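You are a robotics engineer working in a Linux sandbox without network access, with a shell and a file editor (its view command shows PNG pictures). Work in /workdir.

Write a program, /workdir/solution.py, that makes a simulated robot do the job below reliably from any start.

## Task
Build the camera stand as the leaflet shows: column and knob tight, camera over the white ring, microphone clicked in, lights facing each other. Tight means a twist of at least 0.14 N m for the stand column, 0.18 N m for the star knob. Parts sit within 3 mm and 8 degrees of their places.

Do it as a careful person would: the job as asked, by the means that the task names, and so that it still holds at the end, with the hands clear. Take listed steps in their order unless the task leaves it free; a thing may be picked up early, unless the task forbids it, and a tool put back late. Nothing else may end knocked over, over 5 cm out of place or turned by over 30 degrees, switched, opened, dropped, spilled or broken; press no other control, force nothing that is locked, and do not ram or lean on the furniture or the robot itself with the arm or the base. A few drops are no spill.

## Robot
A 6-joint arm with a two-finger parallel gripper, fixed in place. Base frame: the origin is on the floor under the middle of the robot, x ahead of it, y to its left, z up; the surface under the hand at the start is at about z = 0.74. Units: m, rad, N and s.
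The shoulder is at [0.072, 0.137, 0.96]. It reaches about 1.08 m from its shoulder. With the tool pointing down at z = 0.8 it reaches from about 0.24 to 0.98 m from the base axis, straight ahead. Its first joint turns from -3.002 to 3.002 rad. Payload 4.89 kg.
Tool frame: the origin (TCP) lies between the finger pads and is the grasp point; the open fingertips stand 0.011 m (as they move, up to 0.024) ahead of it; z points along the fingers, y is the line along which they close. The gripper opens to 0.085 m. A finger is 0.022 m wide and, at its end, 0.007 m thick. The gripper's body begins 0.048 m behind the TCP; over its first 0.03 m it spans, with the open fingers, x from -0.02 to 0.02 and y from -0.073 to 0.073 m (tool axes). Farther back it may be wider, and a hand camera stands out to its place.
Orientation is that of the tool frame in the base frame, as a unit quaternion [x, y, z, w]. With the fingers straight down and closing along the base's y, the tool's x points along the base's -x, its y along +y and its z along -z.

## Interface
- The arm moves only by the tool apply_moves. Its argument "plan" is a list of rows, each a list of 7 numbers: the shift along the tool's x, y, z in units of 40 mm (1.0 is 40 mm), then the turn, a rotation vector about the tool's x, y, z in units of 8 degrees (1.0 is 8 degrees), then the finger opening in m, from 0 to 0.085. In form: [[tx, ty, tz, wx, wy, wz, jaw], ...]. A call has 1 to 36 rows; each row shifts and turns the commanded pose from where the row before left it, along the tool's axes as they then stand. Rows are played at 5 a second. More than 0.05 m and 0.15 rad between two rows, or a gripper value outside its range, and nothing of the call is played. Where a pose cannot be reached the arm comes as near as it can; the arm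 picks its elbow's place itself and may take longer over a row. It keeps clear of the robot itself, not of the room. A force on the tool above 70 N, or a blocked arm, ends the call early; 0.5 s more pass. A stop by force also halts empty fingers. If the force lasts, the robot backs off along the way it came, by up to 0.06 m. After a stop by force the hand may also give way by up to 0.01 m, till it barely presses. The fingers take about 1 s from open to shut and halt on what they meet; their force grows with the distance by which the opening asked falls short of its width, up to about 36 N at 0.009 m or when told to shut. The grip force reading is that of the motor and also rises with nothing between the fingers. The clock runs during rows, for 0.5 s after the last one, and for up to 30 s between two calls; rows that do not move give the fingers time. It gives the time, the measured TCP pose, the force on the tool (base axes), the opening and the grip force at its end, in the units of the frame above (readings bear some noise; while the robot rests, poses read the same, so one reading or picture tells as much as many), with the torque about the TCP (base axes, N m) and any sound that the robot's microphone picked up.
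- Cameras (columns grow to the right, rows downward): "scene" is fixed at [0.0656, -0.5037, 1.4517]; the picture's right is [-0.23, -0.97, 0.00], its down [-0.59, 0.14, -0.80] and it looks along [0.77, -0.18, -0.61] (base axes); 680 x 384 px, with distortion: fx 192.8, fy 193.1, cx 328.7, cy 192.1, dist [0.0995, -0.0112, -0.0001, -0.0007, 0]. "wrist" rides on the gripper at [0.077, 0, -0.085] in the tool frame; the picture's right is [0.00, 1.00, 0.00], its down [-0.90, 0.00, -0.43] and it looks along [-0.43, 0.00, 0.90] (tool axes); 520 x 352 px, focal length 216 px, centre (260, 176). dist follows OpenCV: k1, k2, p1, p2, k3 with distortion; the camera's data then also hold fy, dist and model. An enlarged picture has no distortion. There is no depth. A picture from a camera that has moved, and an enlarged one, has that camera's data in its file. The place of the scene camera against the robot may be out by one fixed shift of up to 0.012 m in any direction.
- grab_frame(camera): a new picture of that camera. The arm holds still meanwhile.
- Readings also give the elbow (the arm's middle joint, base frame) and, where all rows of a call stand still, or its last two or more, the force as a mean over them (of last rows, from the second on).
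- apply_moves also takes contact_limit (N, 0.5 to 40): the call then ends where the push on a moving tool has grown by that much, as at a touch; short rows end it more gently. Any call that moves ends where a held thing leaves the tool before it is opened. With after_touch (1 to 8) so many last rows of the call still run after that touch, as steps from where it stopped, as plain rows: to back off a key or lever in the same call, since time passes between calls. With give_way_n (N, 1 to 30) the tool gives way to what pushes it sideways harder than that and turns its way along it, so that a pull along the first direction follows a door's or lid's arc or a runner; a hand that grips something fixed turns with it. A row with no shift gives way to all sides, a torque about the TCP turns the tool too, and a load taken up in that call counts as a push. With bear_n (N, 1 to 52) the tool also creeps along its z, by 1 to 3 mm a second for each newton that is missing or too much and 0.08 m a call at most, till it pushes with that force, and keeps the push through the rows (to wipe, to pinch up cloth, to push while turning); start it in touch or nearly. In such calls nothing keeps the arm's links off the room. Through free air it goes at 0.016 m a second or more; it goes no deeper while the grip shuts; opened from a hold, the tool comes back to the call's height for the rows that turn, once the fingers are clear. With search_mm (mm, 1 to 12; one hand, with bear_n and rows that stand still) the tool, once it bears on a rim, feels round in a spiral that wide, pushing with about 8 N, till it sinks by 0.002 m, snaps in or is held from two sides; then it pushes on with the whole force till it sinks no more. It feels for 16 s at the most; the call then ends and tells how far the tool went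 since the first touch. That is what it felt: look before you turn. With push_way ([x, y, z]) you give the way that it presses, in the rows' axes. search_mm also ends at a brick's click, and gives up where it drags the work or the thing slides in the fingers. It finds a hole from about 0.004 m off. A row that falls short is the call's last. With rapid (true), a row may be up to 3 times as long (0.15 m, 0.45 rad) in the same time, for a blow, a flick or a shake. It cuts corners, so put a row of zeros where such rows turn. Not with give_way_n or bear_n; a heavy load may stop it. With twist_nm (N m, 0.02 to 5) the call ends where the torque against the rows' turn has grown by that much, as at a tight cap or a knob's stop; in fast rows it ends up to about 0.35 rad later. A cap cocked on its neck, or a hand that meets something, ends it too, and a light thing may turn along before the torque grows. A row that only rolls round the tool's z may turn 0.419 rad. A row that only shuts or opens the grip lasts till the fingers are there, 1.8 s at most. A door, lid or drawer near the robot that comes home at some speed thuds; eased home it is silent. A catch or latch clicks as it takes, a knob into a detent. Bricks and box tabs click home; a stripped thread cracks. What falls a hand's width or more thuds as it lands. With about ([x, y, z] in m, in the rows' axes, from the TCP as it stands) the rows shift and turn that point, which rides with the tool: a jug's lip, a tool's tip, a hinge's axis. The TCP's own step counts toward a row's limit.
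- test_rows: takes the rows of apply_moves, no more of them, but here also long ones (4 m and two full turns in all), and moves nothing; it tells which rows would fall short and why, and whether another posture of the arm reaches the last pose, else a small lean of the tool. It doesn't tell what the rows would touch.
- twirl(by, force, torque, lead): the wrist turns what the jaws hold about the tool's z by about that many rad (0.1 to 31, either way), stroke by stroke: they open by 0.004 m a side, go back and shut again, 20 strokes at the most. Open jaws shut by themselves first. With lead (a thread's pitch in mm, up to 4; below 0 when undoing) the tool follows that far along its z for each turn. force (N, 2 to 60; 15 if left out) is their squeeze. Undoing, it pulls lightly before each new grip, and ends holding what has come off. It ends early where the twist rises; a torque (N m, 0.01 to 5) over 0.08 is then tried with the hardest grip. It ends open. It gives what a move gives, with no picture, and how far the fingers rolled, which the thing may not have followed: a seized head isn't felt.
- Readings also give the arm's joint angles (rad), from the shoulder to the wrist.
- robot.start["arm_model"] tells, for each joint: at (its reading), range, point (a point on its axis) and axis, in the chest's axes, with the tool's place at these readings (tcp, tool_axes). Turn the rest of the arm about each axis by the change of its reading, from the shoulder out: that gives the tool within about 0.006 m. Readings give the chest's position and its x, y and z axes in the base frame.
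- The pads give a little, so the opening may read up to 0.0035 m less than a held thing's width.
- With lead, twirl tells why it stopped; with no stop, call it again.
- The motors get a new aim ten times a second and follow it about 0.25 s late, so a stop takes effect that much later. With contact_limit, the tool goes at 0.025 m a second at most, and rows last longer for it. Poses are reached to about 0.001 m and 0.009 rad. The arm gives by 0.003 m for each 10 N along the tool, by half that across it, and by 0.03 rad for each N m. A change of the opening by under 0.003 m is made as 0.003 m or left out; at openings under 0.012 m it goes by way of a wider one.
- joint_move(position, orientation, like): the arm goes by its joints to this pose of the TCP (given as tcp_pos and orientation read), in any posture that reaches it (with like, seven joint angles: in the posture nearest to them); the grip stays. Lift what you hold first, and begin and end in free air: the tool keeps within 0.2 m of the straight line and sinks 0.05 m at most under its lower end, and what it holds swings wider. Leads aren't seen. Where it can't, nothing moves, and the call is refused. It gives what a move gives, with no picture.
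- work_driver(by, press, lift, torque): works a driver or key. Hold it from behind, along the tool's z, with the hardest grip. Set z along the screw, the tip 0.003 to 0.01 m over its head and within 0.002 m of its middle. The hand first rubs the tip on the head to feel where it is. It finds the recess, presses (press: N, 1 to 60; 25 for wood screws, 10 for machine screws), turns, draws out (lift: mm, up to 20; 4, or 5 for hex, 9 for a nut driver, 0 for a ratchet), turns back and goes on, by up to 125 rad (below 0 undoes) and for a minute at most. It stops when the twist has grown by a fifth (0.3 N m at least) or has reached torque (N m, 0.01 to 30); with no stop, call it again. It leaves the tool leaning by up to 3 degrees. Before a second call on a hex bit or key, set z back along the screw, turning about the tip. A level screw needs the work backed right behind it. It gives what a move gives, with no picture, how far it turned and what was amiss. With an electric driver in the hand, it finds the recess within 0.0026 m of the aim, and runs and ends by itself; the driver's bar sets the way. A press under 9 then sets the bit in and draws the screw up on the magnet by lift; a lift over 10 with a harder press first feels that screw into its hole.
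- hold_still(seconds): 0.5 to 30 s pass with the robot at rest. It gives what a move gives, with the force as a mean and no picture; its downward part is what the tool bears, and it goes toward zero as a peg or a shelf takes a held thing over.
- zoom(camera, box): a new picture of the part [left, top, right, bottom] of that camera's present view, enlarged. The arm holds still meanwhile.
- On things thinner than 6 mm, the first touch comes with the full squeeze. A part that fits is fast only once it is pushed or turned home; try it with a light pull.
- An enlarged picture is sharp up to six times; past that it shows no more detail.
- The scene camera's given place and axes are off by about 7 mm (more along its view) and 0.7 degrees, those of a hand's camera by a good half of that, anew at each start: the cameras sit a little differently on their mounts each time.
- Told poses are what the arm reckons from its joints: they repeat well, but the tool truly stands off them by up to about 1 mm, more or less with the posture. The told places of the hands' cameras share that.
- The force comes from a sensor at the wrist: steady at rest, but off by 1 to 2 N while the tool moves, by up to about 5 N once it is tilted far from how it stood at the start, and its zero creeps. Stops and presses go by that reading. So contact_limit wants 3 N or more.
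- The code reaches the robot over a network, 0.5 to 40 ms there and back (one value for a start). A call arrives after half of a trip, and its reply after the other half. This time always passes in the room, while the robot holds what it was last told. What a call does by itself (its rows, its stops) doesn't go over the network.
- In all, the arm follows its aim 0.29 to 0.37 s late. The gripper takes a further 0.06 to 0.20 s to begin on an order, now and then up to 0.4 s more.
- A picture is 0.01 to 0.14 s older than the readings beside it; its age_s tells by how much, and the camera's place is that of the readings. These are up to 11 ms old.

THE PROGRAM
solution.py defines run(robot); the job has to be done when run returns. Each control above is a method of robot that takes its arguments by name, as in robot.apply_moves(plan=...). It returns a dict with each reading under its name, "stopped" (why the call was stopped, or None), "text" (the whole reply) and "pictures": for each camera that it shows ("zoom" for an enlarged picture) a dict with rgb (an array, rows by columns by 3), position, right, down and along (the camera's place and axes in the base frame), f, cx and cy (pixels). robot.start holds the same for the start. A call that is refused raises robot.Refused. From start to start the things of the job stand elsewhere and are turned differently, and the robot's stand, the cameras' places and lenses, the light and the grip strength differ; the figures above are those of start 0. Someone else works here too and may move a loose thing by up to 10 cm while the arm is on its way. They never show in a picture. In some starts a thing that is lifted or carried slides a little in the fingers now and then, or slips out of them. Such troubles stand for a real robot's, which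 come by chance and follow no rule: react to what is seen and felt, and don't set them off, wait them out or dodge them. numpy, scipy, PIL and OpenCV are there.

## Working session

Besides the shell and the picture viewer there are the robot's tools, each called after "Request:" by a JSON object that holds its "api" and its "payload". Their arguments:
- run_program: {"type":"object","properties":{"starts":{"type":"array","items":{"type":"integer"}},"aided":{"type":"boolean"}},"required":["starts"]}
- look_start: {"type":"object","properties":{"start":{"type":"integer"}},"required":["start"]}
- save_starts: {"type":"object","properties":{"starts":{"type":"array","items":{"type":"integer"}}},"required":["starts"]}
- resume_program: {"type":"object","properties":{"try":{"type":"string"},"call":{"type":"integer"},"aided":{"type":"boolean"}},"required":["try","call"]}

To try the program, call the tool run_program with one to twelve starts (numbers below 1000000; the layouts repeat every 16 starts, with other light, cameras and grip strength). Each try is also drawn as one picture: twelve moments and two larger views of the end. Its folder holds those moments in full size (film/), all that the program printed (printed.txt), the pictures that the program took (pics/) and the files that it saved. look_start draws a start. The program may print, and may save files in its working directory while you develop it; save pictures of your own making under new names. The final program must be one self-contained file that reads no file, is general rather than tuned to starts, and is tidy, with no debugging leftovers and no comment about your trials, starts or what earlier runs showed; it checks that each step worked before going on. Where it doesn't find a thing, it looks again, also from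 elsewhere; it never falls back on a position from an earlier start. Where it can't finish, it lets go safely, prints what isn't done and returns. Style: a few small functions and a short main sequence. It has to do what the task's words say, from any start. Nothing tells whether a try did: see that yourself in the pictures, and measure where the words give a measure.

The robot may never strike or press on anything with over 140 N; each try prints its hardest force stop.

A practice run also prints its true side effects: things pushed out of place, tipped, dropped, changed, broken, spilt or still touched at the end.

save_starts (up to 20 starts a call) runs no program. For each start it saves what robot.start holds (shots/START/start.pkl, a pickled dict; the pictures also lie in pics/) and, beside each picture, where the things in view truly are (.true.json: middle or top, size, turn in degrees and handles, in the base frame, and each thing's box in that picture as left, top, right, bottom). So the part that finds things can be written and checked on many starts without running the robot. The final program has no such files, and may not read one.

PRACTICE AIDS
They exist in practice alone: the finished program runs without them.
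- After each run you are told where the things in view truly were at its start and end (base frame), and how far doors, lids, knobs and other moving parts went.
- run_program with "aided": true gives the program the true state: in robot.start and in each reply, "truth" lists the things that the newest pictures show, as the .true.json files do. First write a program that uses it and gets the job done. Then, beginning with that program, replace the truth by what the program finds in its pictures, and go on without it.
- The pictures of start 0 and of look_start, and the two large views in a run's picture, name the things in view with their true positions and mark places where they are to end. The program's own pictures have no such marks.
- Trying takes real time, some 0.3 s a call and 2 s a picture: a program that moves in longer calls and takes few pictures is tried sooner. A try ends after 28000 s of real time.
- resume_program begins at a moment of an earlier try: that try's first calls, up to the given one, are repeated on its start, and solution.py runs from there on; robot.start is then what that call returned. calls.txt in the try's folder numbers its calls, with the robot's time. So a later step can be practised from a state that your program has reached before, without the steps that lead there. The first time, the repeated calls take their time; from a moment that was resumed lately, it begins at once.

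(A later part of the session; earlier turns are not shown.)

```bash
cd /workdir; cat src/a_geom.py src/b_shape.py src/c_parts.py
```

```text
"""Builds the camera stand of the leaflet from the parts that lie on the table.

Every thing is a model made of boxes and discs. The models are fitted to the edges in the wrist camera's pictures,
and grasps and paths are checked against them. Poses are 4 x 4 matrices; the models' sizes are given in mm.
"""
from collections import namedtuple
from contextlib import suppress
from functools import cache
from itertools import islice, product

import cv2
import numpy as np
from scipy.spatial.transform import Rotation

MM = 0.001
DEG = np.pi / 180
X, Y, Z = np.eye(3)
TABLE = 0.74


class Trouble(Exception):
    """A step did not work out."""


class Lost(Trouble):
    """A thing is not where it was thought to be."""


# ---------------------------------------------------------------- geometry

def shift(offset):
    pose = np.eye(4)
    pose[:3, 3] = offset
    return pose


def turn(vector):
    pose = np.eye(4)
    pose[:3, :3] = Rotation.from_rotvec(vector).as_matrix()
    return pose


def turn_about(point, vector):
    return shift(point) @ turn(vector) @ shift(-np.asarray(point))


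def inverse(pose):
    return np.linalg.inv(pose)


def carry(pose, points):
    return points @ np.swapaxes(pose[..., :3, :3], -1, -2) + (pose[:3, 3] if pose.ndim == 2 else pose[..., None, :3, 3])


def unit(vectors):
    return vectors / (np.linalg.norm(vectors, axis=-1, keepdims=True) + 1e-12)


def length(vectors):
    return np.linalg.norm(vectors, axis=-1)


def rotation_between(a, b):
    """The rotation vector, in the axes of pose a, that turns a into b."""
    return Rotation.from_matrix(a[:3, :3].T @ b[:3, :3]).as_rotvec()


def swing(a, b):
    """The shortest rotation vector that turns direction a into direction b."""
    across = np.cross(a, b)
    return unit(across) * np.arctan2(length(across), np.dot(a, b))


def ramp(values, low, high):
    return np.clip((values - low) / (high - low), 0, 1)


def grid(*axes):
    return np.stack(np.meshgrid(*axes, indexing="ij"), -1).reshape(-1, len(axes))


# ---------------------------------------------------------------- models

PLAIN, BLACK, RED, ORANGE, BRASS, WHITE, DARK, BLUE, HIDDEN = range(9)
Solid = namedtuple("Solid", "round centre half paint fillet mark")


def box(wide, deep, low, high, paint, at=(0, 0), fillet=0.0, round=False, mark=0):
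    return Solid(round, np.array([*at, (low + high) / 2]) * MM, np.array([wide, deep, high - low]) * MM / 2,
                 paint, fillet * MM, mark)


def disc(across, low, high, paint, at=(0, 0), fillet=0.0):
    return box(across, across, low, high, paint, at, fillet, round=True)


def mark(across, height, paint, at=(0, 0), facing=1, round=True):
    """An outline on a level face: the mouth of a hole or a printed line."""
    return box(across, across, height, height, paint, at, round=round, mark=facing)


def spread(half, spacing):
    count = max(2, int(2 * half / spacing))
    return ((np.arange(count) + 0.5) / count * 2 - 1) * half


def edges_of(solid, spacing):
    """Yields (point, tangent, normal of one face, normal of the other, radius) along a solid's edges."""
    half = solid.half - solid.fillet
    if solid.round:
        count = max(12, int(2 * np.pi * half[0] / spacing))
        for angle, side in product(np.arange(count) * 2 * np.pi / count, [solid.mark] if solid.mark else [1, -1]):
            out = np.array([np.cos(angle), np.sin(angle), 0])
            yield out * half[0] + side * half[2] * Z, np.cross(side * Z, out), side * Z, out, solid.fillet
        for height, side in product([] if solid.mark else spread(half[2], spacing), [1, -1]):
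            yield height * Z, side * Z, 0 * Z, 0 * Z, solid.half[0]
        return
    for (i, j), a, b in product([(2, 0), (2, 1), (0, 1)], [1, -1], [1, -1]):
        if not solid.mark or (i == 2 and a == solid.mark):
            one, other = a * np.eye(3)[i], b * np.eye(3)[j]
            tangent = np.cross(one, other)
            for step in spread(half[3 - i - j], spacing) if half[3 - i - j] > 1.5 * MM else []:
                yield (one + other) * half + step * tangent, tangent, one, other, solid.fillet


class Shape:
    """A union of upright boxes and discs."""

    def __init__(self, *solids, spacing=2.5):
        self.solids = solids = sorted(solids, key=lambda s: abs(s.mark))
        bodies = [s for s in solids if not s.mark]
        self.round, self.centres, self.halves, self.paints = (np.array([s[k] for s in bodies]) for k in range(4))
        self.low, self.high = (self.centres - self.halves).min(0), (self.centres + self.halves).max(0)
        self.middle, self.radius = (self.low + self.high) / 2, length(self.high - self.low) / 2
        rows = [(s.centre + p, t, a, b * (not s.mark) + a * abs(s.mark), r, s.paint, k)
                for k, s in enumerate(solids) if s.paint != HIDDEN for p, t, a, b, r in edges_of(s, spacing * MM)]
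        self.edges = [np.array(column) for column in zip(*rows)]
        self.skin = np.array([s.centre + p + r * unit(a + b) for s in bodies for p, _, a, b, r in edges_of(s, spacing * MM)])

    def distance(self, points):
        """Signed distance of points from the surface."""
        best = np.full(points.shape[:-1], np.inf)
        for is_round, centre, half in zip(self.round, self.centres, self.halves):
            x, y, z = np.moveaxis(np.abs(points - centre), -1, 0)
            x, y = (np.hypot(x, y) - half[0], -1.0) if is_round else (x - half[0], y - half[1])
            z = z - half[2]
            outside = np.sqrt(np.maximum(x, 0) ** 2 + np.maximum(y, 0) ** 2 + np.maximum(z, 0) ** 2)
            best = np.minimum(best, outside + np.minimum(np.maximum(np.maximum(x, y), z), 0))
        return best

    def pierce(self, starts, ways):
        """Where lines enter and leave each solid; a line that misses leaves before it enters."""
        start = starts[:, None] - self.centres
        way = np.where(np.abs(ways) < 1e-9, 1e-9, ways)[:, None]
        one, other = (-self.halves - start) / way, (self.halves - start) / way
        enter, leave = np.minimum(one, other).max(-1), np.maximum(one, other).min(-1)
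        a, b = (way[..., :2] ** 2).sum(-1), (start * way)[..., :2].sum(-1)
        square = b * b - a * ((start[..., :2] ** 2).sum(-1) - self.halves[:, 0] ** 2)
        root = np.sign(square) * np.sqrt(np.abs(square))
        return (np.where(self.round, np.maximum(enter, (-b - root) / a), enter),
                np.where(self.round, np.minimum(leave, (-b + root) / a), leave))

    def hides(self, points, eye, beyond=0.0):
        enter, leave = self.pierce(points, unit(eye - points))
        return ((leave > enter) & (leave > beyond) & (enter < length(eye - points)[:, None])).any(1)

    def outline(self, eye):
        """The edges that show from the eye: points, tangents, outward normals, paints and groups (by solid and direction)."""
        points, tangents, one, other, radii, paints, owners = self.edges
        sight = unit(eye - points)
        a, b = (one * sight).sum(1), (other * sight).sum(1)
        side, printed = ~one.any(1), (one == other).all(1) & one.any(1)
        crease = (a > 0.1) & (b > 0.1) & (printed | ((radii == 0) & (paints == PLAIN)))
        normals = unit(np.cross(tangents, sight)) * np.where((a < 0) & (b > 0), -1, 1)[:, None]
        points = points + normals * radii[:, None]
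        enter, leave = self.pierce(points + 0.4 * MM * (normals * ~crease[:, None] + (one + other) * crease[:, None]), sight)
        hit = (leave > enter) & (owners[:, None] != np.arange(len(self.round)))
        alike = hit & (self.paints == paints[:, None]) & (paints != PLAIN)[:, None]
        shows = ((a * b < 0) | side | crease) & ~(hit & (leave > 1.2 * MM)).any(1) & ~alike.any(1)
        shows &= np.abs((tangents * sight).sum(1)) < 0.93
        groups = 3 * owners + np.abs(tangents).argmax(1)
        return points[shows], tangents[shows], normals[shows], paints[shows], groups[shows]


def frame(outer, inner, low, high, paint, at):
    """Four walls round a square opening."""
    wall, middle = (outer - inner) / 2, (outer + inner) / 4
    return [solid for s in (middle, -middle) for solid in (box(outer, wall, low, high, paint, (at[0], at[1] + s)),
                                                           box(wall, outer, low, high, paint, (at[0] + s, at[1])))]


def ring(across, height, bore, paint, fillet=0.0):
    return Shape(disc(across, 0, height, paint, fillet=fillet), mark(bore, height, PLAIN), mark(bore, 0, PLAIN, facing=-1))


class Kind:
    """rests: the sides that may be up, the usual one first. spins: how many turns about z look the same."""

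    def __init__(self, name, shape, rests=(Z,), spins=1, holds=()):
        self.name, self.shape, self.rests, self.spins, self.holds = name, shape, rests, spins, holds


Hold = namedtuple("Hold", "height width yaw along leans firm", defaults=[0, 0, range(-165, 181, 15), True])
ROUND = 24
STUD, WHITE_RING, SOCKETS = (0, 70), (0, -45), [(115, -45), (-115, -45)]
PIN, JACK, CRADLE = (0, 70), (0, -60), (0, -115)
POST_HOLDERS, MIC_HOLDER = [(-80, 115), (-20, 115)], (-75, 110)

BASE = Kind("base", Shape(
    box(280, 220, 0, 18, HIDDEN), box(280, 220, 18, 18, DARK, mark=1), disc(44, 18, 25, PLAIN, STUD), disc(10, 25, 37, PLAIN, STUD),
    mark(101.5, 18.6, WHITE, WHITE_RING), mark(93.5, 18.6, DARK, WHITE_RING),
    *[box(26, 26, 18, 41, BLACK, at) for at in SOCKETS], spacing=2))
POST_BOARD = Kind("white board", Shape(
    box(260, 330, 0, 8, PLAIN), *[box(28, 28, 8, 28, PLAIN, at) for at in POST_HOLDERS], disc(9, 8, 19, PLAIN, (70, 100)), spacing=3))
MIC_BOARD = Kind("cream board", Shape(
    box(260, 330, 0, 8, PLAIN), disc(24, 8, 20, PLAIN, MIC_HOLDER), mark(6.5, 20, DARK, MIC_HOLDER), spacing=3))
LEAFLET = Kind("leaflet", Shape(box(420, 3, 0, 297, WHITE), box(420, 60, 30, 297, HIDDEN, (0, 30)), spacing=4), [unit(np.array([0, -0.45, 0.89]))])
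COLUMN = Kind("stand column", Shape(
    disc(28, 0, 90, PLAIN), disc(30, 90, 130, BLACK), disc(12, 130, 170, PLAIN), disc(8, 170, 185, PLAIN)),
    [X, Z], ROUND, [Hold(68, 28), Hold(122, 30, leans=[0])])
COLLAR = Kind("stop collar", ring(34, 16, 13, RED, 0.5), [Z, X], ROUND, [Hold(8, 34)])
WASHER = Kind("brass washer", ring(28, 9, 13, BRASS, 0.5), [Z, X], ROUND, [Hold(5, 28)])
WEIGHT = Kind("counterweight", ring(34, 22, 10, PLAIN), [Z, X], ROUND, [Hold(12, 34)])
ARM = Kind("camera arm", Shape(
    disc(34, 0, 18, BLACK), box(22, 178, 0, 14, BLACK, (0, -3), 0.5), disc(8, 14, 34, PLAIN, PIN),
    disc(16, 14, 24, PLAIN, JACK), mark(7, 24, DARK, JACK),
    *frame(52, 45, 0, 18, BLACK, CRADLE), *frame(52, 28, 0, 4, BLACK, CRADLE)),
    [Z, -Z, X, -X], 1,
    [Hold(7, 22, 90, -33), Hold(7, 22, 270, -33), *[Hold(20, 16, yaw, JACK[1], range(-45, 46, 15), False) for yaw in range(0, 360, 45)]])
KNOB = Kind("star knob", Shape(
    disc(21, 0, 13, BLACK), disc(37.5, 13, 30, BLACK, fillet=2.5),
    *[disc(16.5, 13, 30, BLACK, 12.7 * turn(k * 60 * DEG * Z)[:2, 0], 2.5) for k in range(6)]),
    [Z, -Z, unit(np.array([0.76, 0, 0.65]))], 6, [Hold(21, 42), Hold(21, 42, 30)])
CUBE = Kind("cube camera", Shape(
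    disc(24, 0, 8, BLACK), box(42, 42, 8, 43.7, ORANGE, fillet=3), box(34, 34, 43.7, 44, BLACK)),
    [Z, -Z, X, unit(np.array([0.64, 0, 0.77]))], 4, [Hold(30, 42)])
MIC = Kind("microphone", Shape(disc(6, 0, 9, BRASS), disc(16, 9, 33, BLACK), disc(22, 32, 64, BLACK, fillet=4)),
           [X], ROUND, [Hold(45, 22)])
POST = Kind("lamp post", Shape(box(14, 14, 0, 100, PLAIN)), [Z, X], 4, [Hold(85, 14)])
LIGHT = Kind("film light", Shape(
    box(26, 26, 0, 17, BLACK), box(54, 26, 16, 56, BLACK, fillet=2.5), box(48, 1.5, 19.5, 52.5, WHITE, (0, -13.7), fillet=0.7)),
    [Z, -Z, Y, -Y, X, -X], 1, [Hold(40, width, yaw) for yaw, width in ((0, 28), (90, 54), (180, 28), (270, 54))])

ROOM = Kind("table and walls", Shape(
    box(3000, 3000, -100, 0, HIDDEN), box(200, 3000, 0, 900, HIDDEN, (620, 0)),
    *[box(1500, 200, 0, 900, HIDDEN, (0, side * 800)) for side in (1, -1)], spacing=300))

CAMERA_MOUNT = shift([0.0767, 0, -0.0843]) @ turn(-25.5 * DEG * Y) @ turn(90 * DEG * Z)


def fingertip(jaw):
    """How far the fingertips stand ahead of the TCP at this opening."""
    return np.sqrt(0.0575 ** 2 - (jaw / 2 - 0.0055) ** 2) - 0.033


def hand_shape(jaw, margin=1.0):
    """The fingers, their links and the palm, in the tool frame."""
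    tip, gap = fingertip(jaw) / MM, jaw / MM / 2
    solids = [box(76, 76, -140, -48, HIDDEN, round=True)]
    for side in (1, -1):
        solids += [box(22 + 2 * margin, 8 + 2 * margin, tip - 38, tip + margin, HIDDEN, (0, side * (gap + 4))),
                   box(40, 32, tip - 75, tip - 36, HIDDEN, (0, side * (gap + 15)))]
    return Shape(*solids)
```

```bash
cd /workdir; cat src/d_view.py src/e_find.py
```

```text
# ---------------------------------------------------------------- pictures and fitting

def paint_match(rgb):
    """How well colours agree with each paint, from 0 to 1; the last axis runs over the paints."""
    red, green, blue = np.moveaxis(rgb, -1, 0)
    bright, anything = rgb.max(-1), np.ones(red.shape, np.float32)
    chroma = (bright - rgb.min(-1)) / (bright + 20)
    hue = (green - blue) / (np.abs(red - blue) + 5)
    warm = ramp(chroma, 0.25, 0.42) * (red > green) * (red > blue)
    return np.stack([anything,
                     ramp(bright, 105, 70) * ramp(chroma, 0.4, 0.25),
                     warm * ramp(hue, 0.22, 0.13),
                     warm * ramp(hue, 0.1, 0.18) * ramp(hue, 0.55, 0.45),
                     warm * ramp(hue, 0.45, 0.55),
                     ramp(bright, 60, 100) * ramp(chroma, 0.35, 0.22),
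                     anything,
                     ramp((blue - red) / (blue + 20), 0.15, 0.28)], -1)


def unhidden(points, eye, things, beyond=0.0):
    """Which points the eye sees past these (shape, pose) pairs."""
    shows = np.ones(len(points), bool)
    for shape, pose in things:
        back = inverse(pose)
        shows[shows] = ~shape.hides(carry(back, points[shows]), carry(back, eye), beyond)
    return shows


class View:
    """A picture of the wrist camera, with the hand as it stood."""
    mount_error = np.eye(4)

    def __init__(self, picture, jaw):
        self.rgb = cv2.GaussianBlur(picture["rgb"].astype(np.float32), (0, 0), 0.7)
        self.told = shift(picture["position"])
        self.told[:3, :3] = Rotation.from_matrix(np.array([picture[k] for k in ("right", "down", "along")]).T).as_matrix()
        self.focal, self.centre = picture["f"], np.array([picture["cx"], picture["cy"]]) - 0.5
        self.tool = self.told @ inverse(CAMERA_MOUNT)
        self.hand, self.held = hand_shape(jaw), []

    @property
    def pose(self):
        return self.told @ View.mount_error

    def project(self, points):
        local = carry(inverse(self.pose), points)
        depth = np.maximum(local[..., 2], 0.01)
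        return local[..., :2] / depth[..., None] * self.focal + self.centre, depth

    def contains(self, pixels, margin=2):
        return ((pixels > margin) & (pixels < np.array(self.rgb.shape[1::-1]) - 1 - margin)).all(-1)

    def sees(self, points, others):
        eye = self.pose[:3, 3]
        return (self.contains(self.project(points)[0], 4) & unhidden(points, eye, [(self.hand, self.tool), *self.held]) &
                unhidden(points, eye, others, 2.5 * MM))

    def free_of_hand(self):
        """A mask of the pixels that the fingers don't cover."""
        mask = np.zeros(self.rgb.shape[:2], np.uint8)
        mask[3:-3, 3:-3] = 1
        for centre, half in zip(self.hand.centres[1:], self.hand.halves[1:]):
            corners = carry(self.tool, centre + (half + 2 * MM) * grid(*[[-1, 1]] * 3))
            cv2.fillConvexPoly(mask, cv2.convexHull(self.project(corners)[0].astype(np.int32)), 0)
        return mask

    def colours(self, pixels):
        return cv2.remap(self.rgb, pixels.astype(np.float32), None, cv2.INTER_LINEAR, borderMode=cv2.BORDER_REPLICATE)


SAMPLES, EDGE_ERROR = 16, 0.25 * MM
Edges = namedtuple("Edges", "points pulls offsets strength pixel groups")


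def measure_edges(shape, pose, view, reach, others=()):
    """Looks across each visible edge of a model for edges in the picture that suit its paint."""
    eye = view.pose[:3, 3]
    pixel, depth = view.project(carry(pose, shape.middle))
    if not view.contains(pixel, -view.focal * shape.radius / depth):
        return None
    points, tangents, normals, paints, groups = shape.outline(carry(inverse(pose), eye))
    points, tangents, normals = carry(pose, points), tangents @ pose[:3, :3].T, normals @ pose[:3, :3].T
    shows = view.sees(points, others)
    if shows.sum() < 6:
        return None
    points, tangents, normals, paints, groups = (a[shows] for a in (points, tangents, normals, paints, groups))
    pixels = view.project(points)[0]
    along = unit(view.project(points + tangents * MM)[0] - pixels)
    across = along[:, ::-1] * [1, -1]
    gain = ((view.project(points + normals * 0.1 * MM)[0] - pixels) * across).sum(1) / (0.1 * MM)
    across, pixel = across * np.sign(gain)[:, None], 1 / np.abs(gain)
    stride = max(1.0, reach / np.median(pixel) / 25)
    count = int(np.clip(reach / np.median(pixel) / stride, 3, 25))
    steps = np.arange(-count - 3, count + 4) * stride
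    line = pixels[:, None] + steps[:, None] * across[:, None]
    profile = sum(view.colours(line + k * along[:, None]) for k in (-2, -1, 0, 1, 2)) / 5
    change = (profile[:, 2:] - profile[:, :-2]) / (profile[:, 2:] + profile[:, :-2] + 60).mean(-1, keepdims=True)
    polarity = np.select([np.isin(paints, (BLACK, DARK)), paints == WHITE], [1, -1], 0)[:, None]
    slope = np.where(polarity != 0, np.maximum(change.mean(-1) * polarity, 0), length(change) / 1.7)
    before, here, after = slope[:, 1:-3], slope[:, 2:-2], slope[:, 3:-1]
    inside = np.take_along_axis(paint_match(profile[:, :-6]), paints[:, None, None], -1)[..., 0]
    strength = (here >= before) * (here > after) * here ** 2 / (here ** 2 + 0.025 ** 2) * inside
    fraction = np.clip((after - before) / (2 * (2 * here - before - after) + 1e-9), -0.5, 0.5)
    offsets = (steps[3:-3] + fraction * stride) * pixel[:, None]
    return Edges(points, normals, offsets, strength * (0.6 + 0.4 * ramp(here, 0, 0.15)), pixel * stride, groups)


def balance(groups):
    """Weights that keep long edges from outvoting short ones."""
    weights = 1 / np.sqrt(np.bincount(groups)[groups])
    return weights / weights.sum()


def pull(edges, moved, width):
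    """For each model edge: the offset of the picture's edge that it is drawn to, and the weight of that."""
    width = np.maximum(width, 0.9 * edges.pixel)[:, None]
    weights = edges.strength * np.exp(-0.5 * ((edges.offsets - moved[:, None]) / width) ** 2)
    precision = SAMPLES * balance(edges.groups) / np.maximum(EDGE_ERROR, 0.9 * edges.pixel) ** 2
    return (weights * edges.offsets).sum(1) / (weights.sum(1) + 1e-9), weights.max(1) * precision


def solve(found, jacobians, slack, drift, reach):
    """Annealed least squares over the edges of several views, with a prior that undoes the drift so far."""
    step, prior = np.zeros(len(slack)), np.diag(1 / np.square(slack))
    for width in np.geomspace(reach * 0.6, max(reach / 5, EDGE_ERROR), 7):
        matrix, vector = prior.copy(), -prior @ drift
        for edges, jacobian in zip(found, jacobians):
            offsets, weights = pull(edges, jacobian @ step, width)
            matrix += jacobian.T @ (jacobian * weights[:, None])
            vector += jacobian.T @ (weights * offsets)
        step = np.linalg.solve(matrix, vector)
    return step


def rigid_jacobian(edges, centre, axes=np.eye(3)):
    """How the edges move with a shift along and a turn about axes through the centre."""
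    return np.hstack([edges.pulls @ axes, np.cross(edges.points - centre, edges.pulls) @ axes])


def agreement(shape, pose, views, others=(), width=0.6 * MM, few=12):
    """The share of a model's visible edges that the pictures bear out; it falls where only a few are visible."""
    found = [e for e in (measure_edges(shape, pose, v, 3 * width, others) for v in views) if e]
    if not found:
        return 0.0
    support = np.concatenate([(e.strength * np.exp(-0.5 * (e.offsets / np.maximum(width, e.pixel)[:, None]) ** 2)).max(1) for e in found])
    return support @ balance(np.concatenate([e.groups for e in found])) * len(support) / (len(support) + few)


def colour_agreement(shape, pose, views, others=()):
    """How well the colours inside a model's outline suit its paints, the worst paint counting most."""
    inner = (shape.centres[:, None] + shape.halves[:, None] * grid(*[[-0.6, 0, 0.6]] * 3)).reshape(-1, 3)
    totals = np.ones((2, HIDDEN + 1))
    for view in views:
        eye = carry(inverse(pose), view.pose[:3, 3])
        enter, leave = shape.pierce(eye + 0 * inner, unit(inner - eye))
        enter[leave < enter] = 9
        points, paints = carry(pose, eye + unit(inner - eye) * enter.min(1)[:, None]), shape.paints[enter.argmin(1)]
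        shows = view.sees(points, others) & (paints != HIDDEN)
        match = paint_match(view.colours(view.project(points)[0][None])[0])[shows, paints[shows]]
        totals += [np.bincount(paints[shows], weights, HIDDEN + 1) for weights in (match, None)]
    return (totals[0] / totals[1]).min()


def fit(shape, pose, views, slack, reach, others=(), axes=np.eye(3), centre=None):
    """Moves a model onto the pictures' edges. slack: the spread of its pose along and about the given axes.

    The outline may also look a little too wide or narrow all round, which must not be taken for nearness.
    """
    drift, centre = np.zeros(7), shape.middle if centre is None else centre
    while True:
        found = [e for e in (measure_edges(shape, pose, v, reach, others) for v in views) if e]
        point = carry(pose, centre)
        jacobians = [np.column_stack([rigid_jacobian(e, point, axes), np.ones(len(e.points))]) for e in found]
        step = solve(found, jacobians, [*slack, 0.15 * MM], drift, reach)
        pose = shift(axes @ step[:3]) @ turn_about(point, axes @ step[3:6]) @ pose
        drift[:6] += step[:6]
        if reach < 1.3 * MM:
            return pose
        reach *= 0.55


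def calibrate(shape, pose, views):
    """Finds how the camera sits on its mount from pictures, taken from all sides, of a thing that lies on the table."""
    slack, drift = [0.02, 0.02, 1e-5, 1e-4, 1e-4, 0.05] + [8 * MM] * 3 + [0.015] * 3, np.zeros(12)
    for reach in np.array([14, 10, 7, 4, 2.5, 1.5, 1.2]) * MM:
        seen = [(e, v.pose) for e, v in ((measure_edges(shape, pose, v, reach), v) for v in views) if e]
        jacobians = [np.hstack([rigid_jacobian(e, pose[:3, 3]), -rigid_jacobian(e, eye[:3, 3], eye[:3, :3])]) for e, eye in seen]
        step = solve([e for e, _ in seen], jacobians, slack, drift, reach)
        pose, drift = shift(step[:3]) @ turn_about(pose[:3, 3], step[3:6]) @ pose, drift + step
        View.mount_error = View.mount_error @ shift(step[6:9]) @ turn(step[9:])
    return pose


# ---------------------------------------------------------------- finding things

CELL, LAYER, LAYERS, HEADINGS = 2.5 * MM, 8 * MM, 17, 8
FURNITURE = (BASE, POST_BOARD, MIC_BOARD, LEAFLET)


class Thing:
    """A kind of thing at a pose; it unpacks to (shape, pose)."""

    def __init__(self, kind, pose):
        self.kind, self.shape, self.pose, self.score = kind, kind.shape, pose, 0.0

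    def __iter__(self):
        return iter((self.shape, self.pose))

    @property
    def middle(self):
        return carry(self.pose, self.shape.middle)

    def skin(self, count=120):
        """Points spread over the surface."""
        points = self.shape.skin
        return carry(self.pose, points[::len(points) // count + 1])

    def distance(self, points):
        return self.shape.distance(carry(inverse(self.pose), points))


def resting(shape, up, yaw=0.0):
    """The pose in which a shape rests on the plane z = 0, over the origin, with this side up."""
    pose = turn(yaw * Z) @ turn(np.pi * X if up[2] < -0.99 else swing(up, Z)) @ shift(-shape.middle)
    return shift(-carry(pose, shape.skin)[:, 2].min() * Z) @ pose


class Volume:
    """The space over the table in level layers; each cell tells which edges and paints the pictures show there."""

    def __init__(self, views, centre, reach):
        xs, ys = (np.arange(c - r, c + r, CELL) for c, r in zip(centre, reach))
        self.corner = np.array([xs[0], ys[0], TABLE])
        self.cells = np.zeros((HEADINGS + HIDDEN, LAYERS, len(xs), len(ys)), np.uint16)
        angles = np.arange(HEADINGS, dtype=np.float32)[:, None, None] * np.float32(np.pi / HEADINGS)
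        sources = [(v, v.free_of_hand(), cv2.GaussianBlur(v.rgb, (0, 0), v.focal * CELL / (v.pose[2, 3] - TABLE) / 4)) for v in views]
        for layer in range(LAYERS):
            points = grid(xs, ys, [TABLE + layer * LAYER]).reshape(len(xs), len(ys), 3)
            total, count = np.zeros(self.cells[:, 0].shape, np.float32), np.full(points.shape[:2], 0.3, np.float32)
            for view, free, rgb in sources:
                pixels = view.project(points)[0].astype(np.float32)
                seen = cv2.remap(free, pixels, None, cv2.INTER_NEAREST)
                left, top, wide, high = cv2.boundingRect(seen)
                if min(wide, high) < 3:
                    continue
                part = np.s_[..., top:top + high, left:left + wide]
                flat = cv2.remap(rgb, pixels[part[1:]], None, cv2.INTER_LINEAR)
                along, across = (g / (flat.mean(-1, keepdims=True) + 30) for g in np.gradient(flat, axis=(0, 1)))
                oriented = (along ** 2 - across ** 2).mean(-1) * np.cos(2 * angles) + 2 * (along * across).mean(-1) * np.sin(2 * angles)
                energy = (along ** 2 + across ** 2).mean(-1) + 0.04 ** 2
                total[part] += np.concatenate([np.maximum(oriented / energy, 0), np.moveaxis(paint_match(flat), -1, 0)]) * seen[part]
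                count += seen
            self.cells[:, layer] = 255 * total / count

    def mean(self, lookups, floors, size):
        """The mean of the cells at these (channel, layer, x, y) offsets, for every place on each floor."""
        total = np.zeros((floors, *size), np.uint16)
        for channel, layer, x, y in lookups.tolist():
            total += self.cells[channel, layer:layer + floors, x:x + size[0], y:y + size[1]]
        return total * np.float32(1 / 255 / len(lookups))

    def match(self, pose, outline, floors, count):
        """How well an outline in a resting pose suits each place; yields the best scores with their poses."""
        points, tangents, normals, paints = outline
        points, tangents, normals = carry(pose, points), tangents @ pose[:3, :3].T, normals @ pose[:3, :3].T
        headings = np.round((np.arctan2(tangents[:, 1], tangents[:, 0]) / np.pi + 0.5) * HEADINGS) % HEADINGS
        inside = points - 3.5 * MM * unit(normals * [1, 1, 0])
        low = np.append(np.round(points[:, :2].min(0) / CELL - 2) * CELL, 0)
        edges, painted = (np.column_stack([channels, np.round((p - low)[:, [2, 0, 1]] / [LAYER, CELL, CELL])]).astype(int)
                          for channels, p in ((headings, points), (HEADINGS + paints, inside)))
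        size = self.cells.shape[2:] - edges[:, 2:].max(0) - 2
        score = self.mean(edges, floors, size)
        coloured = painted[np.isin(paints, (BLACK, RED, ORANGE, BRASS))]
        if len(coloured):
            score *= 0.15 + self.mean(coloured[:16], floors, size)
        best = score.max(0)
        for _ in range(count):
            _, value, _, (y, x) = cv2.minMaxLoc(best)
            yield value, shift(self.corner - low + [x * CELL, y * CELL, score[:, x, y].argmax() * LAYER]) @ pose
            cv2.circle(best, (y, x), 8, 0, -1)

    def candidates(self, kind, up, floors):
        """Yields the likely poses of a kind of thing with this side up, the best first."""
        found, shape, rest = [], kind.shape, resting(kind.shape, up)
        sides = [shape.outline(carry(inverse(rest), eye)) for eye in grid([-1, 1], [-1, 1], [4])]
        *outline, groups = (np.concatenate(column) for column in zip(*sides))
        keep = np.flatnonzero((np.abs(outline[1] @ up) < 0.92) & (carry(rest, outline[0])[:, 2] < (LAYERS - floors) * LAYER))
        keep = np.random.default_rng(0).choice(keep, min(len(keep), 64), False, balance(groups[keep]))
        spins = kind.spins if abs(up[2]) > 0.99 else 1
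        yaws = np.arange(0, 2 * np.pi / spins - 1e-6, min(8 * MM / shape.radius, 15 * DEG))
        for yaw in yaws:
            found += self.match(turn(yaw * Z) @ rest, [column[keep] for column in outline], floors, 2 + 24 // len(yaws))
        chosen = []
        for _, pose in sorted(found, key=lambda entry: -entry[0])[:100]:
            if not any(alike(kind, pose, other) for other in chosen):
                chosen.append(pose)
                yield pose


def alike(kind, a, b):
    apart = length(carry(a, kind.shape.middle) - carry(b, kind.shape.middle))
    angle = length(swing(a[:3, 2], b[:3, 2]) if kind.spins > 1 else rotation_between(a, b))
    return apart < 12 * MM and angle < 25 * DEG


def overlap(a, b):
    if length(a.middle - b.middle) > a.shape.radius + b.shape.radius:
        return False
    return min(one.distance(np.vstack([other.skin(), carry(other.pose, other.shape.centres)])).min()
               for one, other in ((a, b), (b, a))) < -3 * MM


def settle(kind, pose, views, known, tilt=0.15):
    """Fits a roughly placed thing and notes how strongly the pictures speak for it."""
    near = [other for other in known if other.distance(carry(pose, kind.shape.middle)) < 0.1 + kind.shape.radius]
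    slack = [5 * MM, 5 * MM, 1e-5, 1e-4, 1e-4, 0.05] if kind in FURNITURE else [3 * MM] * 3 + [tilt, tilt, 0.15]
    thing = Thing(kind, fit(kind.shape, pose, views, slack, 7 * MM, near))
    thing.score = agreement(*thing, views, near, 0.8 * MM, 600 * kind.shape.radius) * (0.6 + 0.4 * colour_agreement(*thing, views, near))
    return thing


def levelled(thing):
    """The thing's pose, tipped onto the nearest of its sides."""
    up = thing.pose[2, :3]
    sides = [Z, -Z, unit(up * [1, 1, 0])] if thing.kind.spins > 4 else [X, Y, Z, -X, -Y, -Z]
    return turn_about(thing.middle, swing(thing.pose[:3, :3] @ max(sides, key=up.dot), Z)) @ thing.pose


def polish(thing, views, known):
    """Tries a thing tipped, flipped and slid along its length, and returns what suits the pictures best."""
    kind, pose, middle = thing.kind, thing.pose, thing.shape.middle
    tips = [turn_about(thing.middle, min(6 * MM / kind.shape.radius, 0.35) * turn(k * 60 * DEG * Z)[:3, 0]) @ pose for k in range(6)]
    flips = [pose @ turn_about(middle, np.pi * axis) for axis in (X, Y, Z) if kind not in (COLLAR, WASHER, WEIGHT, POST)]
    slides = [pose @ shift(step * MM * Z) for step in (-8, 8)]
    tried = [settle(kind, guess, views, known) for guess in [pose, *tips, *slides, *flips]]
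    best = max(tried, key=lambda t: t.score + 0.02 * t.pose[2, 2] + 0.01 * (t is tried[0]))
    level = max((settle(kind, levelled(t), views, known, 1e-4) for t in (best, thing)), key=lambda t: t.score)
    return level if level.score > best.score - 0.025 else best


def find(kind, volume, views, known, hints=(), doubted=()):
    """The things of this kind that the pictures bear out, apart from the known ones, the best first."""
    fixed = kind in FURNITURE
    solid = [thing for thing in known if kind is not BASE and (fixed or thing.kind not in (POST_BOARD, MIC_BOARD))]
    usual, *unusual = (volume.candidates(kind, up, 1 if fixed else 3) for up in kind.rests)
    tried = []
    for poses, count, bonus in [(hints, len(hints), 0.2 if kind is POST else 0.1), (usual, 8, 0.08), *[(p, 3, 0) for p in unusual]]:
        for pose in islice((p for p in poses if not any(overlap(Thing(kind, p), other) for other in solid)), count):
            thing = settle(kind, pose, views, known)
            if not any(overlap(thing, other) for other in solid):
                doubts = sum(other.kind is kind and alike(kind, thing.pose, other.pose) for other in doubted)
                tried.append((thing.score + bonus - 0.15 * doubts, thing))
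    return [thing for _, thing in sorted(tried, key=lambda entry: -entry[0])]
```

```bash
cd /workdir; cat src/f_arm.py src/g_plan.py
```

```text
# ---------------------------------------------------------------- the arm

SHOULDER = np.array([0.06, 0, 0.96])
UPPER_ARM, FOREARM, SIDE_OFFSET, WRIST_LINK, TOOL_LENGTH = 0.425, 0.392, 0.1333, 0.1, 0.242
DOWN = turn(np.pi * Y)


def wrist_axes(position, pointing):
    """The wrist centre, the arm's forward and sideways directions and the axis of the second wrist joint."""
    wrist = position - TOOL_LENGTH * pointing - SHOULDER
    heading = np.arctan2(wrist[..., 1], wrist[..., 0]) - np.arcsin(np.minimum(SIDE_OFFSET / length(wrist[..., :2]), 1))
    forward = np.stack([np.cos(heading), np.sin(heading), 0 * heading], -1)
    sideways = np.cross(Z, forward)
    return wrist + SHOULDER, forward, sideways, unit(np.cross(pointing, sideways))


def posture(poses):
    """For tool poses: the room left to the joints' limits (rad), the last joint's angle, and the wrist's and elbow's places."""
    pointing = poses[..., :3, 2]
    wrist, forward, sideways, axis = wrist_axes(poses[..., :3, 3], pointing)
    knuckle = wrist - WRIST_LINK * axis
    out, up = ((knuckle - SHOULDER) * forward).sum(-1), knuckle[..., 2] - SHOULDER[2]
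    cosine = (out ** 2 + up ** 2 - UPPER_ARM ** 2 - FOREARM ** 2) / (2 * UPPER_ARM * FOREARM)
    bend = np.arccos(np.clip(cosine, -1, 1))
    lift = np.arctan2(out, up) - np.arctan2(FOREARM * np.sin(bend), UPPER_ARM + FOREARM * np.cos(bend))
    pitch = lift + bend - np.arctan2(-axis[..., 2], (axis * forward).sum(-1))
    roll = np.arctan2((poses[..., :3, 1] * axis).sum(-1), -(poses[..., :3, 0] * axis).sum(-1))
    room = np.min([bend - 0.25, 2.6 - bend, 3.0 - np.abs(roll), pitch + 0.2, 3.6 - pitch,
                   1.15 - np.abs(np.arcsin(np.clip((pointing * sideways).sum(-1), -1, 1)))], 0)
    elbow = SHOULDER + UPPER_ARM * (np.sin(lift)[..., None] * forward + np.cos(lift)[..., None] * Z)
    return room, roll, np.stack([wrist, knuckle, knuckle - SIDE_OFFSET * sideways, elbow], -2)


def glide(start, end, stride=0.035, swerve=0.11):
    """Poses on a straight line after start up to end; the last joint turns the way that keeps it within its range."""
    rolls = posture(np.array([start, end]))[1]
    count = int(max(length(end[:3, 3] - start[:3, 3]) / stride,
                    (length(swing(start[:3, 2], end[:3, 2])) + abs(rolls[1] - rolls[0])) / swerve)) + 1
    share = np.arange(1, count + 1)[:, None] / count
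    position = start[:3, 3] + share * (end[:3, 3] - start[:3, 3])
    pointing = Rotation.from_rotvec(share * swing(start[:3, 2], end[:3, 2])).apply(start[:3, 2].copy())
    axis, roll = wrist_axes(position, pointing)[3], rolls[0] + share * (rolls[1] - rolls[0])
    closing = np.sin(roll) * axis + np.cos(roll) * np.cross(axis, pointing)
    poses = np.tile(np.eye(4), (count, 1, 1))
    poses[:, :3] = np.stack([np.cross(closing, pointing), closing, pointing, position], -1)
    return poses


class Arm:
    """The robot, driven by absolute poses. aim is the pose that it was last told, pose the one that it reads."""

    def __init__(self, robot):
        self.robot, self.jaw = robot, 0.085
        self.note(robot.start)
        self.aim = self.pose

    def note(self, reply):
        self.reply, self.width = reply, reply["grip_width"]
        self.force = np.array(reply.get("mean force", reply["force"]))
        self.pose = shift(reply["tcp_pos"]) @ turn(Rotation.from_quat(reply["orientation"]).as_rotvec())
        return reply

    def rows(self, poses):
        rows = []
        for here, there in zip([self.aim, *poses], poses):
            step, spin = (inverse(here) @ there)[:3, 3], rotation_between(here, there)
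            count = int(max(length(step) / 0.049, length(spin) / 0.148)) + 1
            for k in range(count):
                local = turn(-spin * k / count)[:3, :3] @ step
                rows.append([*(local / count / 0.04).tolist(), *(spin / count / (8 * DEG)).tolist(), self.jaw])
        return rows

    def still(self, count):
        return [[0.0] * 6 + [self.jaw]] * count

    def follow(self, poses, **options):
        """Goes through the poses; tells whether it got to the last one without being stopped."""
        rows = self.rows(poses) + self.still(2)
        for first in range(0, len(rows), 36):
            if self.note(self.robot.apply_moves(plan=rows[first:first + 36], **options))["stopped"]:
                self.aim = self.pose
                return False
        self.aim = poses[-1]
        return True

    def travel(self, poses):
        """Moves through free air, where the reading also corrects the reckoned aim."""
        arrived = self.follow(poses)
        miss = self.pose[:3, 3] - self.aim[:3, 3]
        share = 1.0 if length(miss) > 2.5 * MM else 0.3
        self.aim = shift(share * miss) @ self.aim @ turn(share * rotation_between(self.aim, self.pose))
        return arrived

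    def trim(self, goal, point):
        """The arm moves in steps of a millimetre: finds the step that puts a point of the tool frame nearest to its goal."""
        for _ in range(4):
            miss = (carry(self.pose, point) - carry(goal, point)) * [1, 1, 0]
            if length(miss) > 0.55 * MM:
                self.follow([shift(-0.6 * miss) @ self.aim])

    def sink(self, height, force):
        """Goes slowly straight down to this height, or till it is borne with this force."""
        drops = np.arange(self.pose[2, 3] - height, 0, -2.5 * MM)[::-1]
        return not len(drops) or self.follow([shift(-drop * Z) @ self.aim for drop in drops], contact_limit=force)

    def press(self, force, **options):
        """Bears straight down with this force and eases off again; returns what was heard."""
        reply = self.note(self.robot.apply_moves(plan=self.still(20), bear_n=force, push_way=(-self.pose[2, :3]).tolist(), **options))
        self.aim = shift(-0.2 * MM * force * Z) @ self.pose
        log('pressed', self.force)
        self.ease_off()
        return str(reply.get("heard"))

    def ease_off(self):
        self.follow([shift((self.pose - self.aim)[2, 3] * Z) @ self.aim])

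    def set_jaw(self, opening):
        self.jaw = float(np.clip(opening, 0, 0.085))
        self.note(self.robot.apply_moves(plan=self.still(4)))

    def picture(self, point=None, radius=0.0):
        """A picture of the wrist camera, enlarged around a point if one is given."""
        if point is None:
            return View(self.robot.grab_frame(camera="wrist")["pictures"]["wrist"], self.width)
        lens = self.robot.start["pictures"]["wrist"]
        size = np.array(lens["rgb"].shape[1::-1], float)
        local = carry(inverse(self.pose @ CAMERA_MOUNT @ View.mount_error), point)
        middle = local[:2] / local[2] * lens["f"] + [lens["cx"], lens["cy"]]
        half = size / 2 * np.clip(lens["f"] * radius * length(local) / local[2] ** 2 / (size[1] / 2), 1 / 6, 0.9)
        middle = np.clip(middle, half, size - half)
        window = [*(middle - half).tolist(), *(middle + half).tolist()]
        return View(self.robot.zoom(camera="wrist", box=window)["pictures"]["zoom"], self.width)


def viewpoints(point, eye, count=24):
    """Tool poses whose camera stands at the eye and sees the point clear of the fingers, rolled all round."""
    sight = shift(eye) @ turn(swing(-Z, unit(point - eye))) @ DOWN
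    return np.array([sight @ turn(k * 2 * np.pi / count * Z) @ turn(12 * DEG * Y) @ shift(-CAMERA_MOUNT[:3, 3])
                     for k in range(count)])


# ---------------------------------------------------------------- planning

HOME = np.array([0.55, -0.1, 1.05])
FINGER_BALLS = ([(x, 3.75, -z, 4) for x in (-7, 0, 7) for z in (4, 11, 19, 27, 34)] +
                [(x, y, 0, 0) for x in (-11, 11) for y in (0, 7.5)] +
                [(s * x, y, -z, r) for s in (1, -1) for x, y, z, r in ((5, 7, 17, 7), (4, 11, 32, 9), (7, 19, 53, 14))])
BODY_BALLS = [(0, 45, -70, 24), (0, 18, -68, 20), (0, 0, -67, 20), (80, 20, -104, 30), (50, 10, -118, 28),
              (0, 5, -104, 44), (0, 5, -140, 46), (0, 5, -185, 48)]


def hand_balls(jaw):
    """Rows of x, y, z and radius that fill the hand at this opening."""
    fingers = np.array(FINGER_BALLS) * MM + [0, jaw / 2, fingertip(jaw), 0]
    side = np.vstack([fingers, np.array(BODY_BALLS) * MM])
    return np.vstack([side, side * [1, -1, 1, 1]])


def gaps(points, radii, things):
    """For each set of balls: the least gap between them and the things."""
    gap = np.full(points.shape[:-1], 0.2)
    for thing in things:
        local = carry(inverse(thing.pose), points)
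        near = (np.abs(local - thing.shape.middle) < (thing.shape.high - thing.shape.low) / 2 + (radii + 0.03)[:, None]).all(-1)
        gap[near] = np.minimum(gap[near], thing.shape.distance(local[near]))
    return (gap - radii).min(-1)


def clearance(tools, balls, things):
    """How far the balls, which ride on the tool, and the arm's links keep from the things."""
    links = posture(tools)[2]
    links = np.concatenate([links[:, :3], links[:, 2:3] + np.array([0.2, 0.4, 0.6])[:, None] * (links[:, 3:] - links[:, 2:3])], 1)
    return gaps(np.concatenate([carry(tools, balls[:, :3]), links], 1), np.append(balls[:, 3], [0.07] * 6), things)


Grip = namedtuple("Grip", "poses width cost firm")


@cache
def grips_of(kind):
    """The ways to hold a kind of thing: tool poses in its frame, one for each of its spins that look the same."""
    spins, grips = [turn(k * 2 * np.pi / kind.spins * Z) for k in range(kind.spins)], []
    for hold, lean, depth in ((h, a * DEG, d) for h in kind.holds for a in h.leans for d in (1, 3.5, 6, 10, 15)):
        width = hold.width * MM
        pose = shift([0, hold.along * MM, hold.height * MM]) @ turn(hold.yaw * DEG * Z) @ DOWN @ turn(lean * Y)
        pose = pose @ shift((depth * MM - fingertip(width)) * Z)
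        balls = hand_balls(width + 10 * MM)
        if depth + 11 * abs(np.cos(lean)) > 5 and (kind.shape.distance(carry(pose, balls[:, :3])) > balls[:, 3]).all():
            grips.append(Grip(np.array(spins) @ pose, width, 0.3 * (1 - depth / 15) ** 2, hold.firm))
    return grips


def rate(tools, width, things, approach):
    """The cost of gripping or letting go at each tool pose; infinite where the hand doesn't fit or reach."""
    costs = np.full(len(tools), np.inf)
    room = np.minimum(posture(tools)[0], posture(approach(tools))[0])
    good = np.flatnonzero((room > 0.06) & (tools[:, 2, 2] < -0.1) & (np.abs(tools[:, 2, 1]) < 0.6))
    if len(good):
        tools, wide = tools[good], hand_balls(width + 10 * MM)
        gap = np.minimum(clearance(tools, np.vstack([hand_balls(width), wide]), things), clearance(approach(tools), wide, things))
        tilt = np.arccos(np.clip(-tools[:, 2, 2], -1, 1))
        costs[good] = (tilt ** 2 + 3 * tools[:, 2, 1] ** 2 + 0.6 * ramp(room[good], 0.5, 0) ** 2 + 0.25 * ramp(gap, 8 * MM, 1 * MM) +
                       6 * ramp(gap, 1.2 * MM, -1.5 * MM) + np.where(gap < -1.5 * MM, np.inf, 0))
    return costs


def backed_off(tools, distance=0.055):
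    return tools @ shift(-distance * Z)


def raised(rise):
    return lambda tools: shift(rise * Z) @ tools


def ratings(kind, pose, things, approach=backed_off, like=DOWN):
    """For each grip: the least cost of holding a thing at a pose, and the spin for it."""
    grips = grips_of(kind)
    tools, widths = pose @ np.array([grip.poses for grip in grips]), np.array([grip.width for grip in grips])
    costs = np.zeros(tools.shape[:2])
    for width in set(widths):
        costs[widths == width] = rate(tools[widths == width].reshape(-1, 4, 4), width, things, approach).reshape(-1, kind.spins)
    costs += 0.01 * posture(tools)[1] ** 2 + 0.02 * (3 - (tools[..., :3, :3] * like[:3, :3]).sum((-1, -2)))
    return costs.min(1), costs.argmin(1)


def route(start, goal, balls, things):
    """The corners of a clear way for the tool: straight if that is free, else over the things."""
    ends, best = clearance(np.array([start, goal]), balls, things), (0.0, None)
    for rise, (pull, upright) in product((None, 0, 0.04, 0.09, 0.15, 0.22), ((0, 0), (0.15, 0), (0.3, 0.5), (0.5, 1))):
        corners = [start, goal]
        for end in (goal, start) if rise is not None else ():
            place = np.append(end[:2, 3] + pull * (HOME - end[:3, 3])[:2], max(start[2, 3], goal[2, 3]) + rise)
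            corners.insert(1, shift(place) @ turn(upright * swing(end[:3, 2], -Z)) @ shift(-end[:3, 3]) @ end)
        path = np.concatenate([glide(a, b, 0.01, 0.05) for a, b in zip(corners, corners[1:])])
        if posture(path)[0].min() < min(0.03, posture(start)[0] - 0.02):
            continue
        need = np.min([np.minimum(gap - 1.5 * MM + 0.15 * length(path[:, :3, 3] - end[:3, 3]), 20 * MM)
                       for gap, end in zip(ends, (start, goal))], 0)
        spare = (clearance(path, balls, things) - need).min()
        if spare > 0:
            return corners[1:]
        best = max(best, (spare + 6 * MM, corners[1:]), key=lambda entry: entry[0])
    if best[1] is None:
        raise Trouble("there is no clear way for the hand")
    return best[1]


def free_spots(things, count):
    """Roomy places on the boards and the base, well within reach."""
    tops = {POST_BOARD: 8, MIC_BOARD: 8, BASE: 18.5}
    spots = np.vstack([carry(t.pose, grid(np.arange(-75, 76, 25), np.arange(-60, 61, 20), [tops[t.kind]]) * MM)
                       for t in things if t.kind in tops])
    room = np.min([t.distance(spots + height * Z) - height * (t.kind in tops) * -3 for t in things for height in (0.03, 0.1)], 0)
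    merit, chosen = np.minimum(room, 0.09) - 0.1 * np.abs(length(spots[:, :2]) - 0.62), []
    for spot in spots[np.argsort(-merit)]:
        if all(length(spot - other) > 0.1 for other in chosen):
            chosen.append(spot)
    return chosen[:count]


def stops(kind, things, count=2):
    """Poses in which a thing may be set down for a new grip."""
    return np.array([shift(spot) @ resting(kind.shape, up, yaw)
                     for spot, up, yaw in product(free_spots(things, count), kind.rests, np.arange(8) * 45 * DEG)])
```

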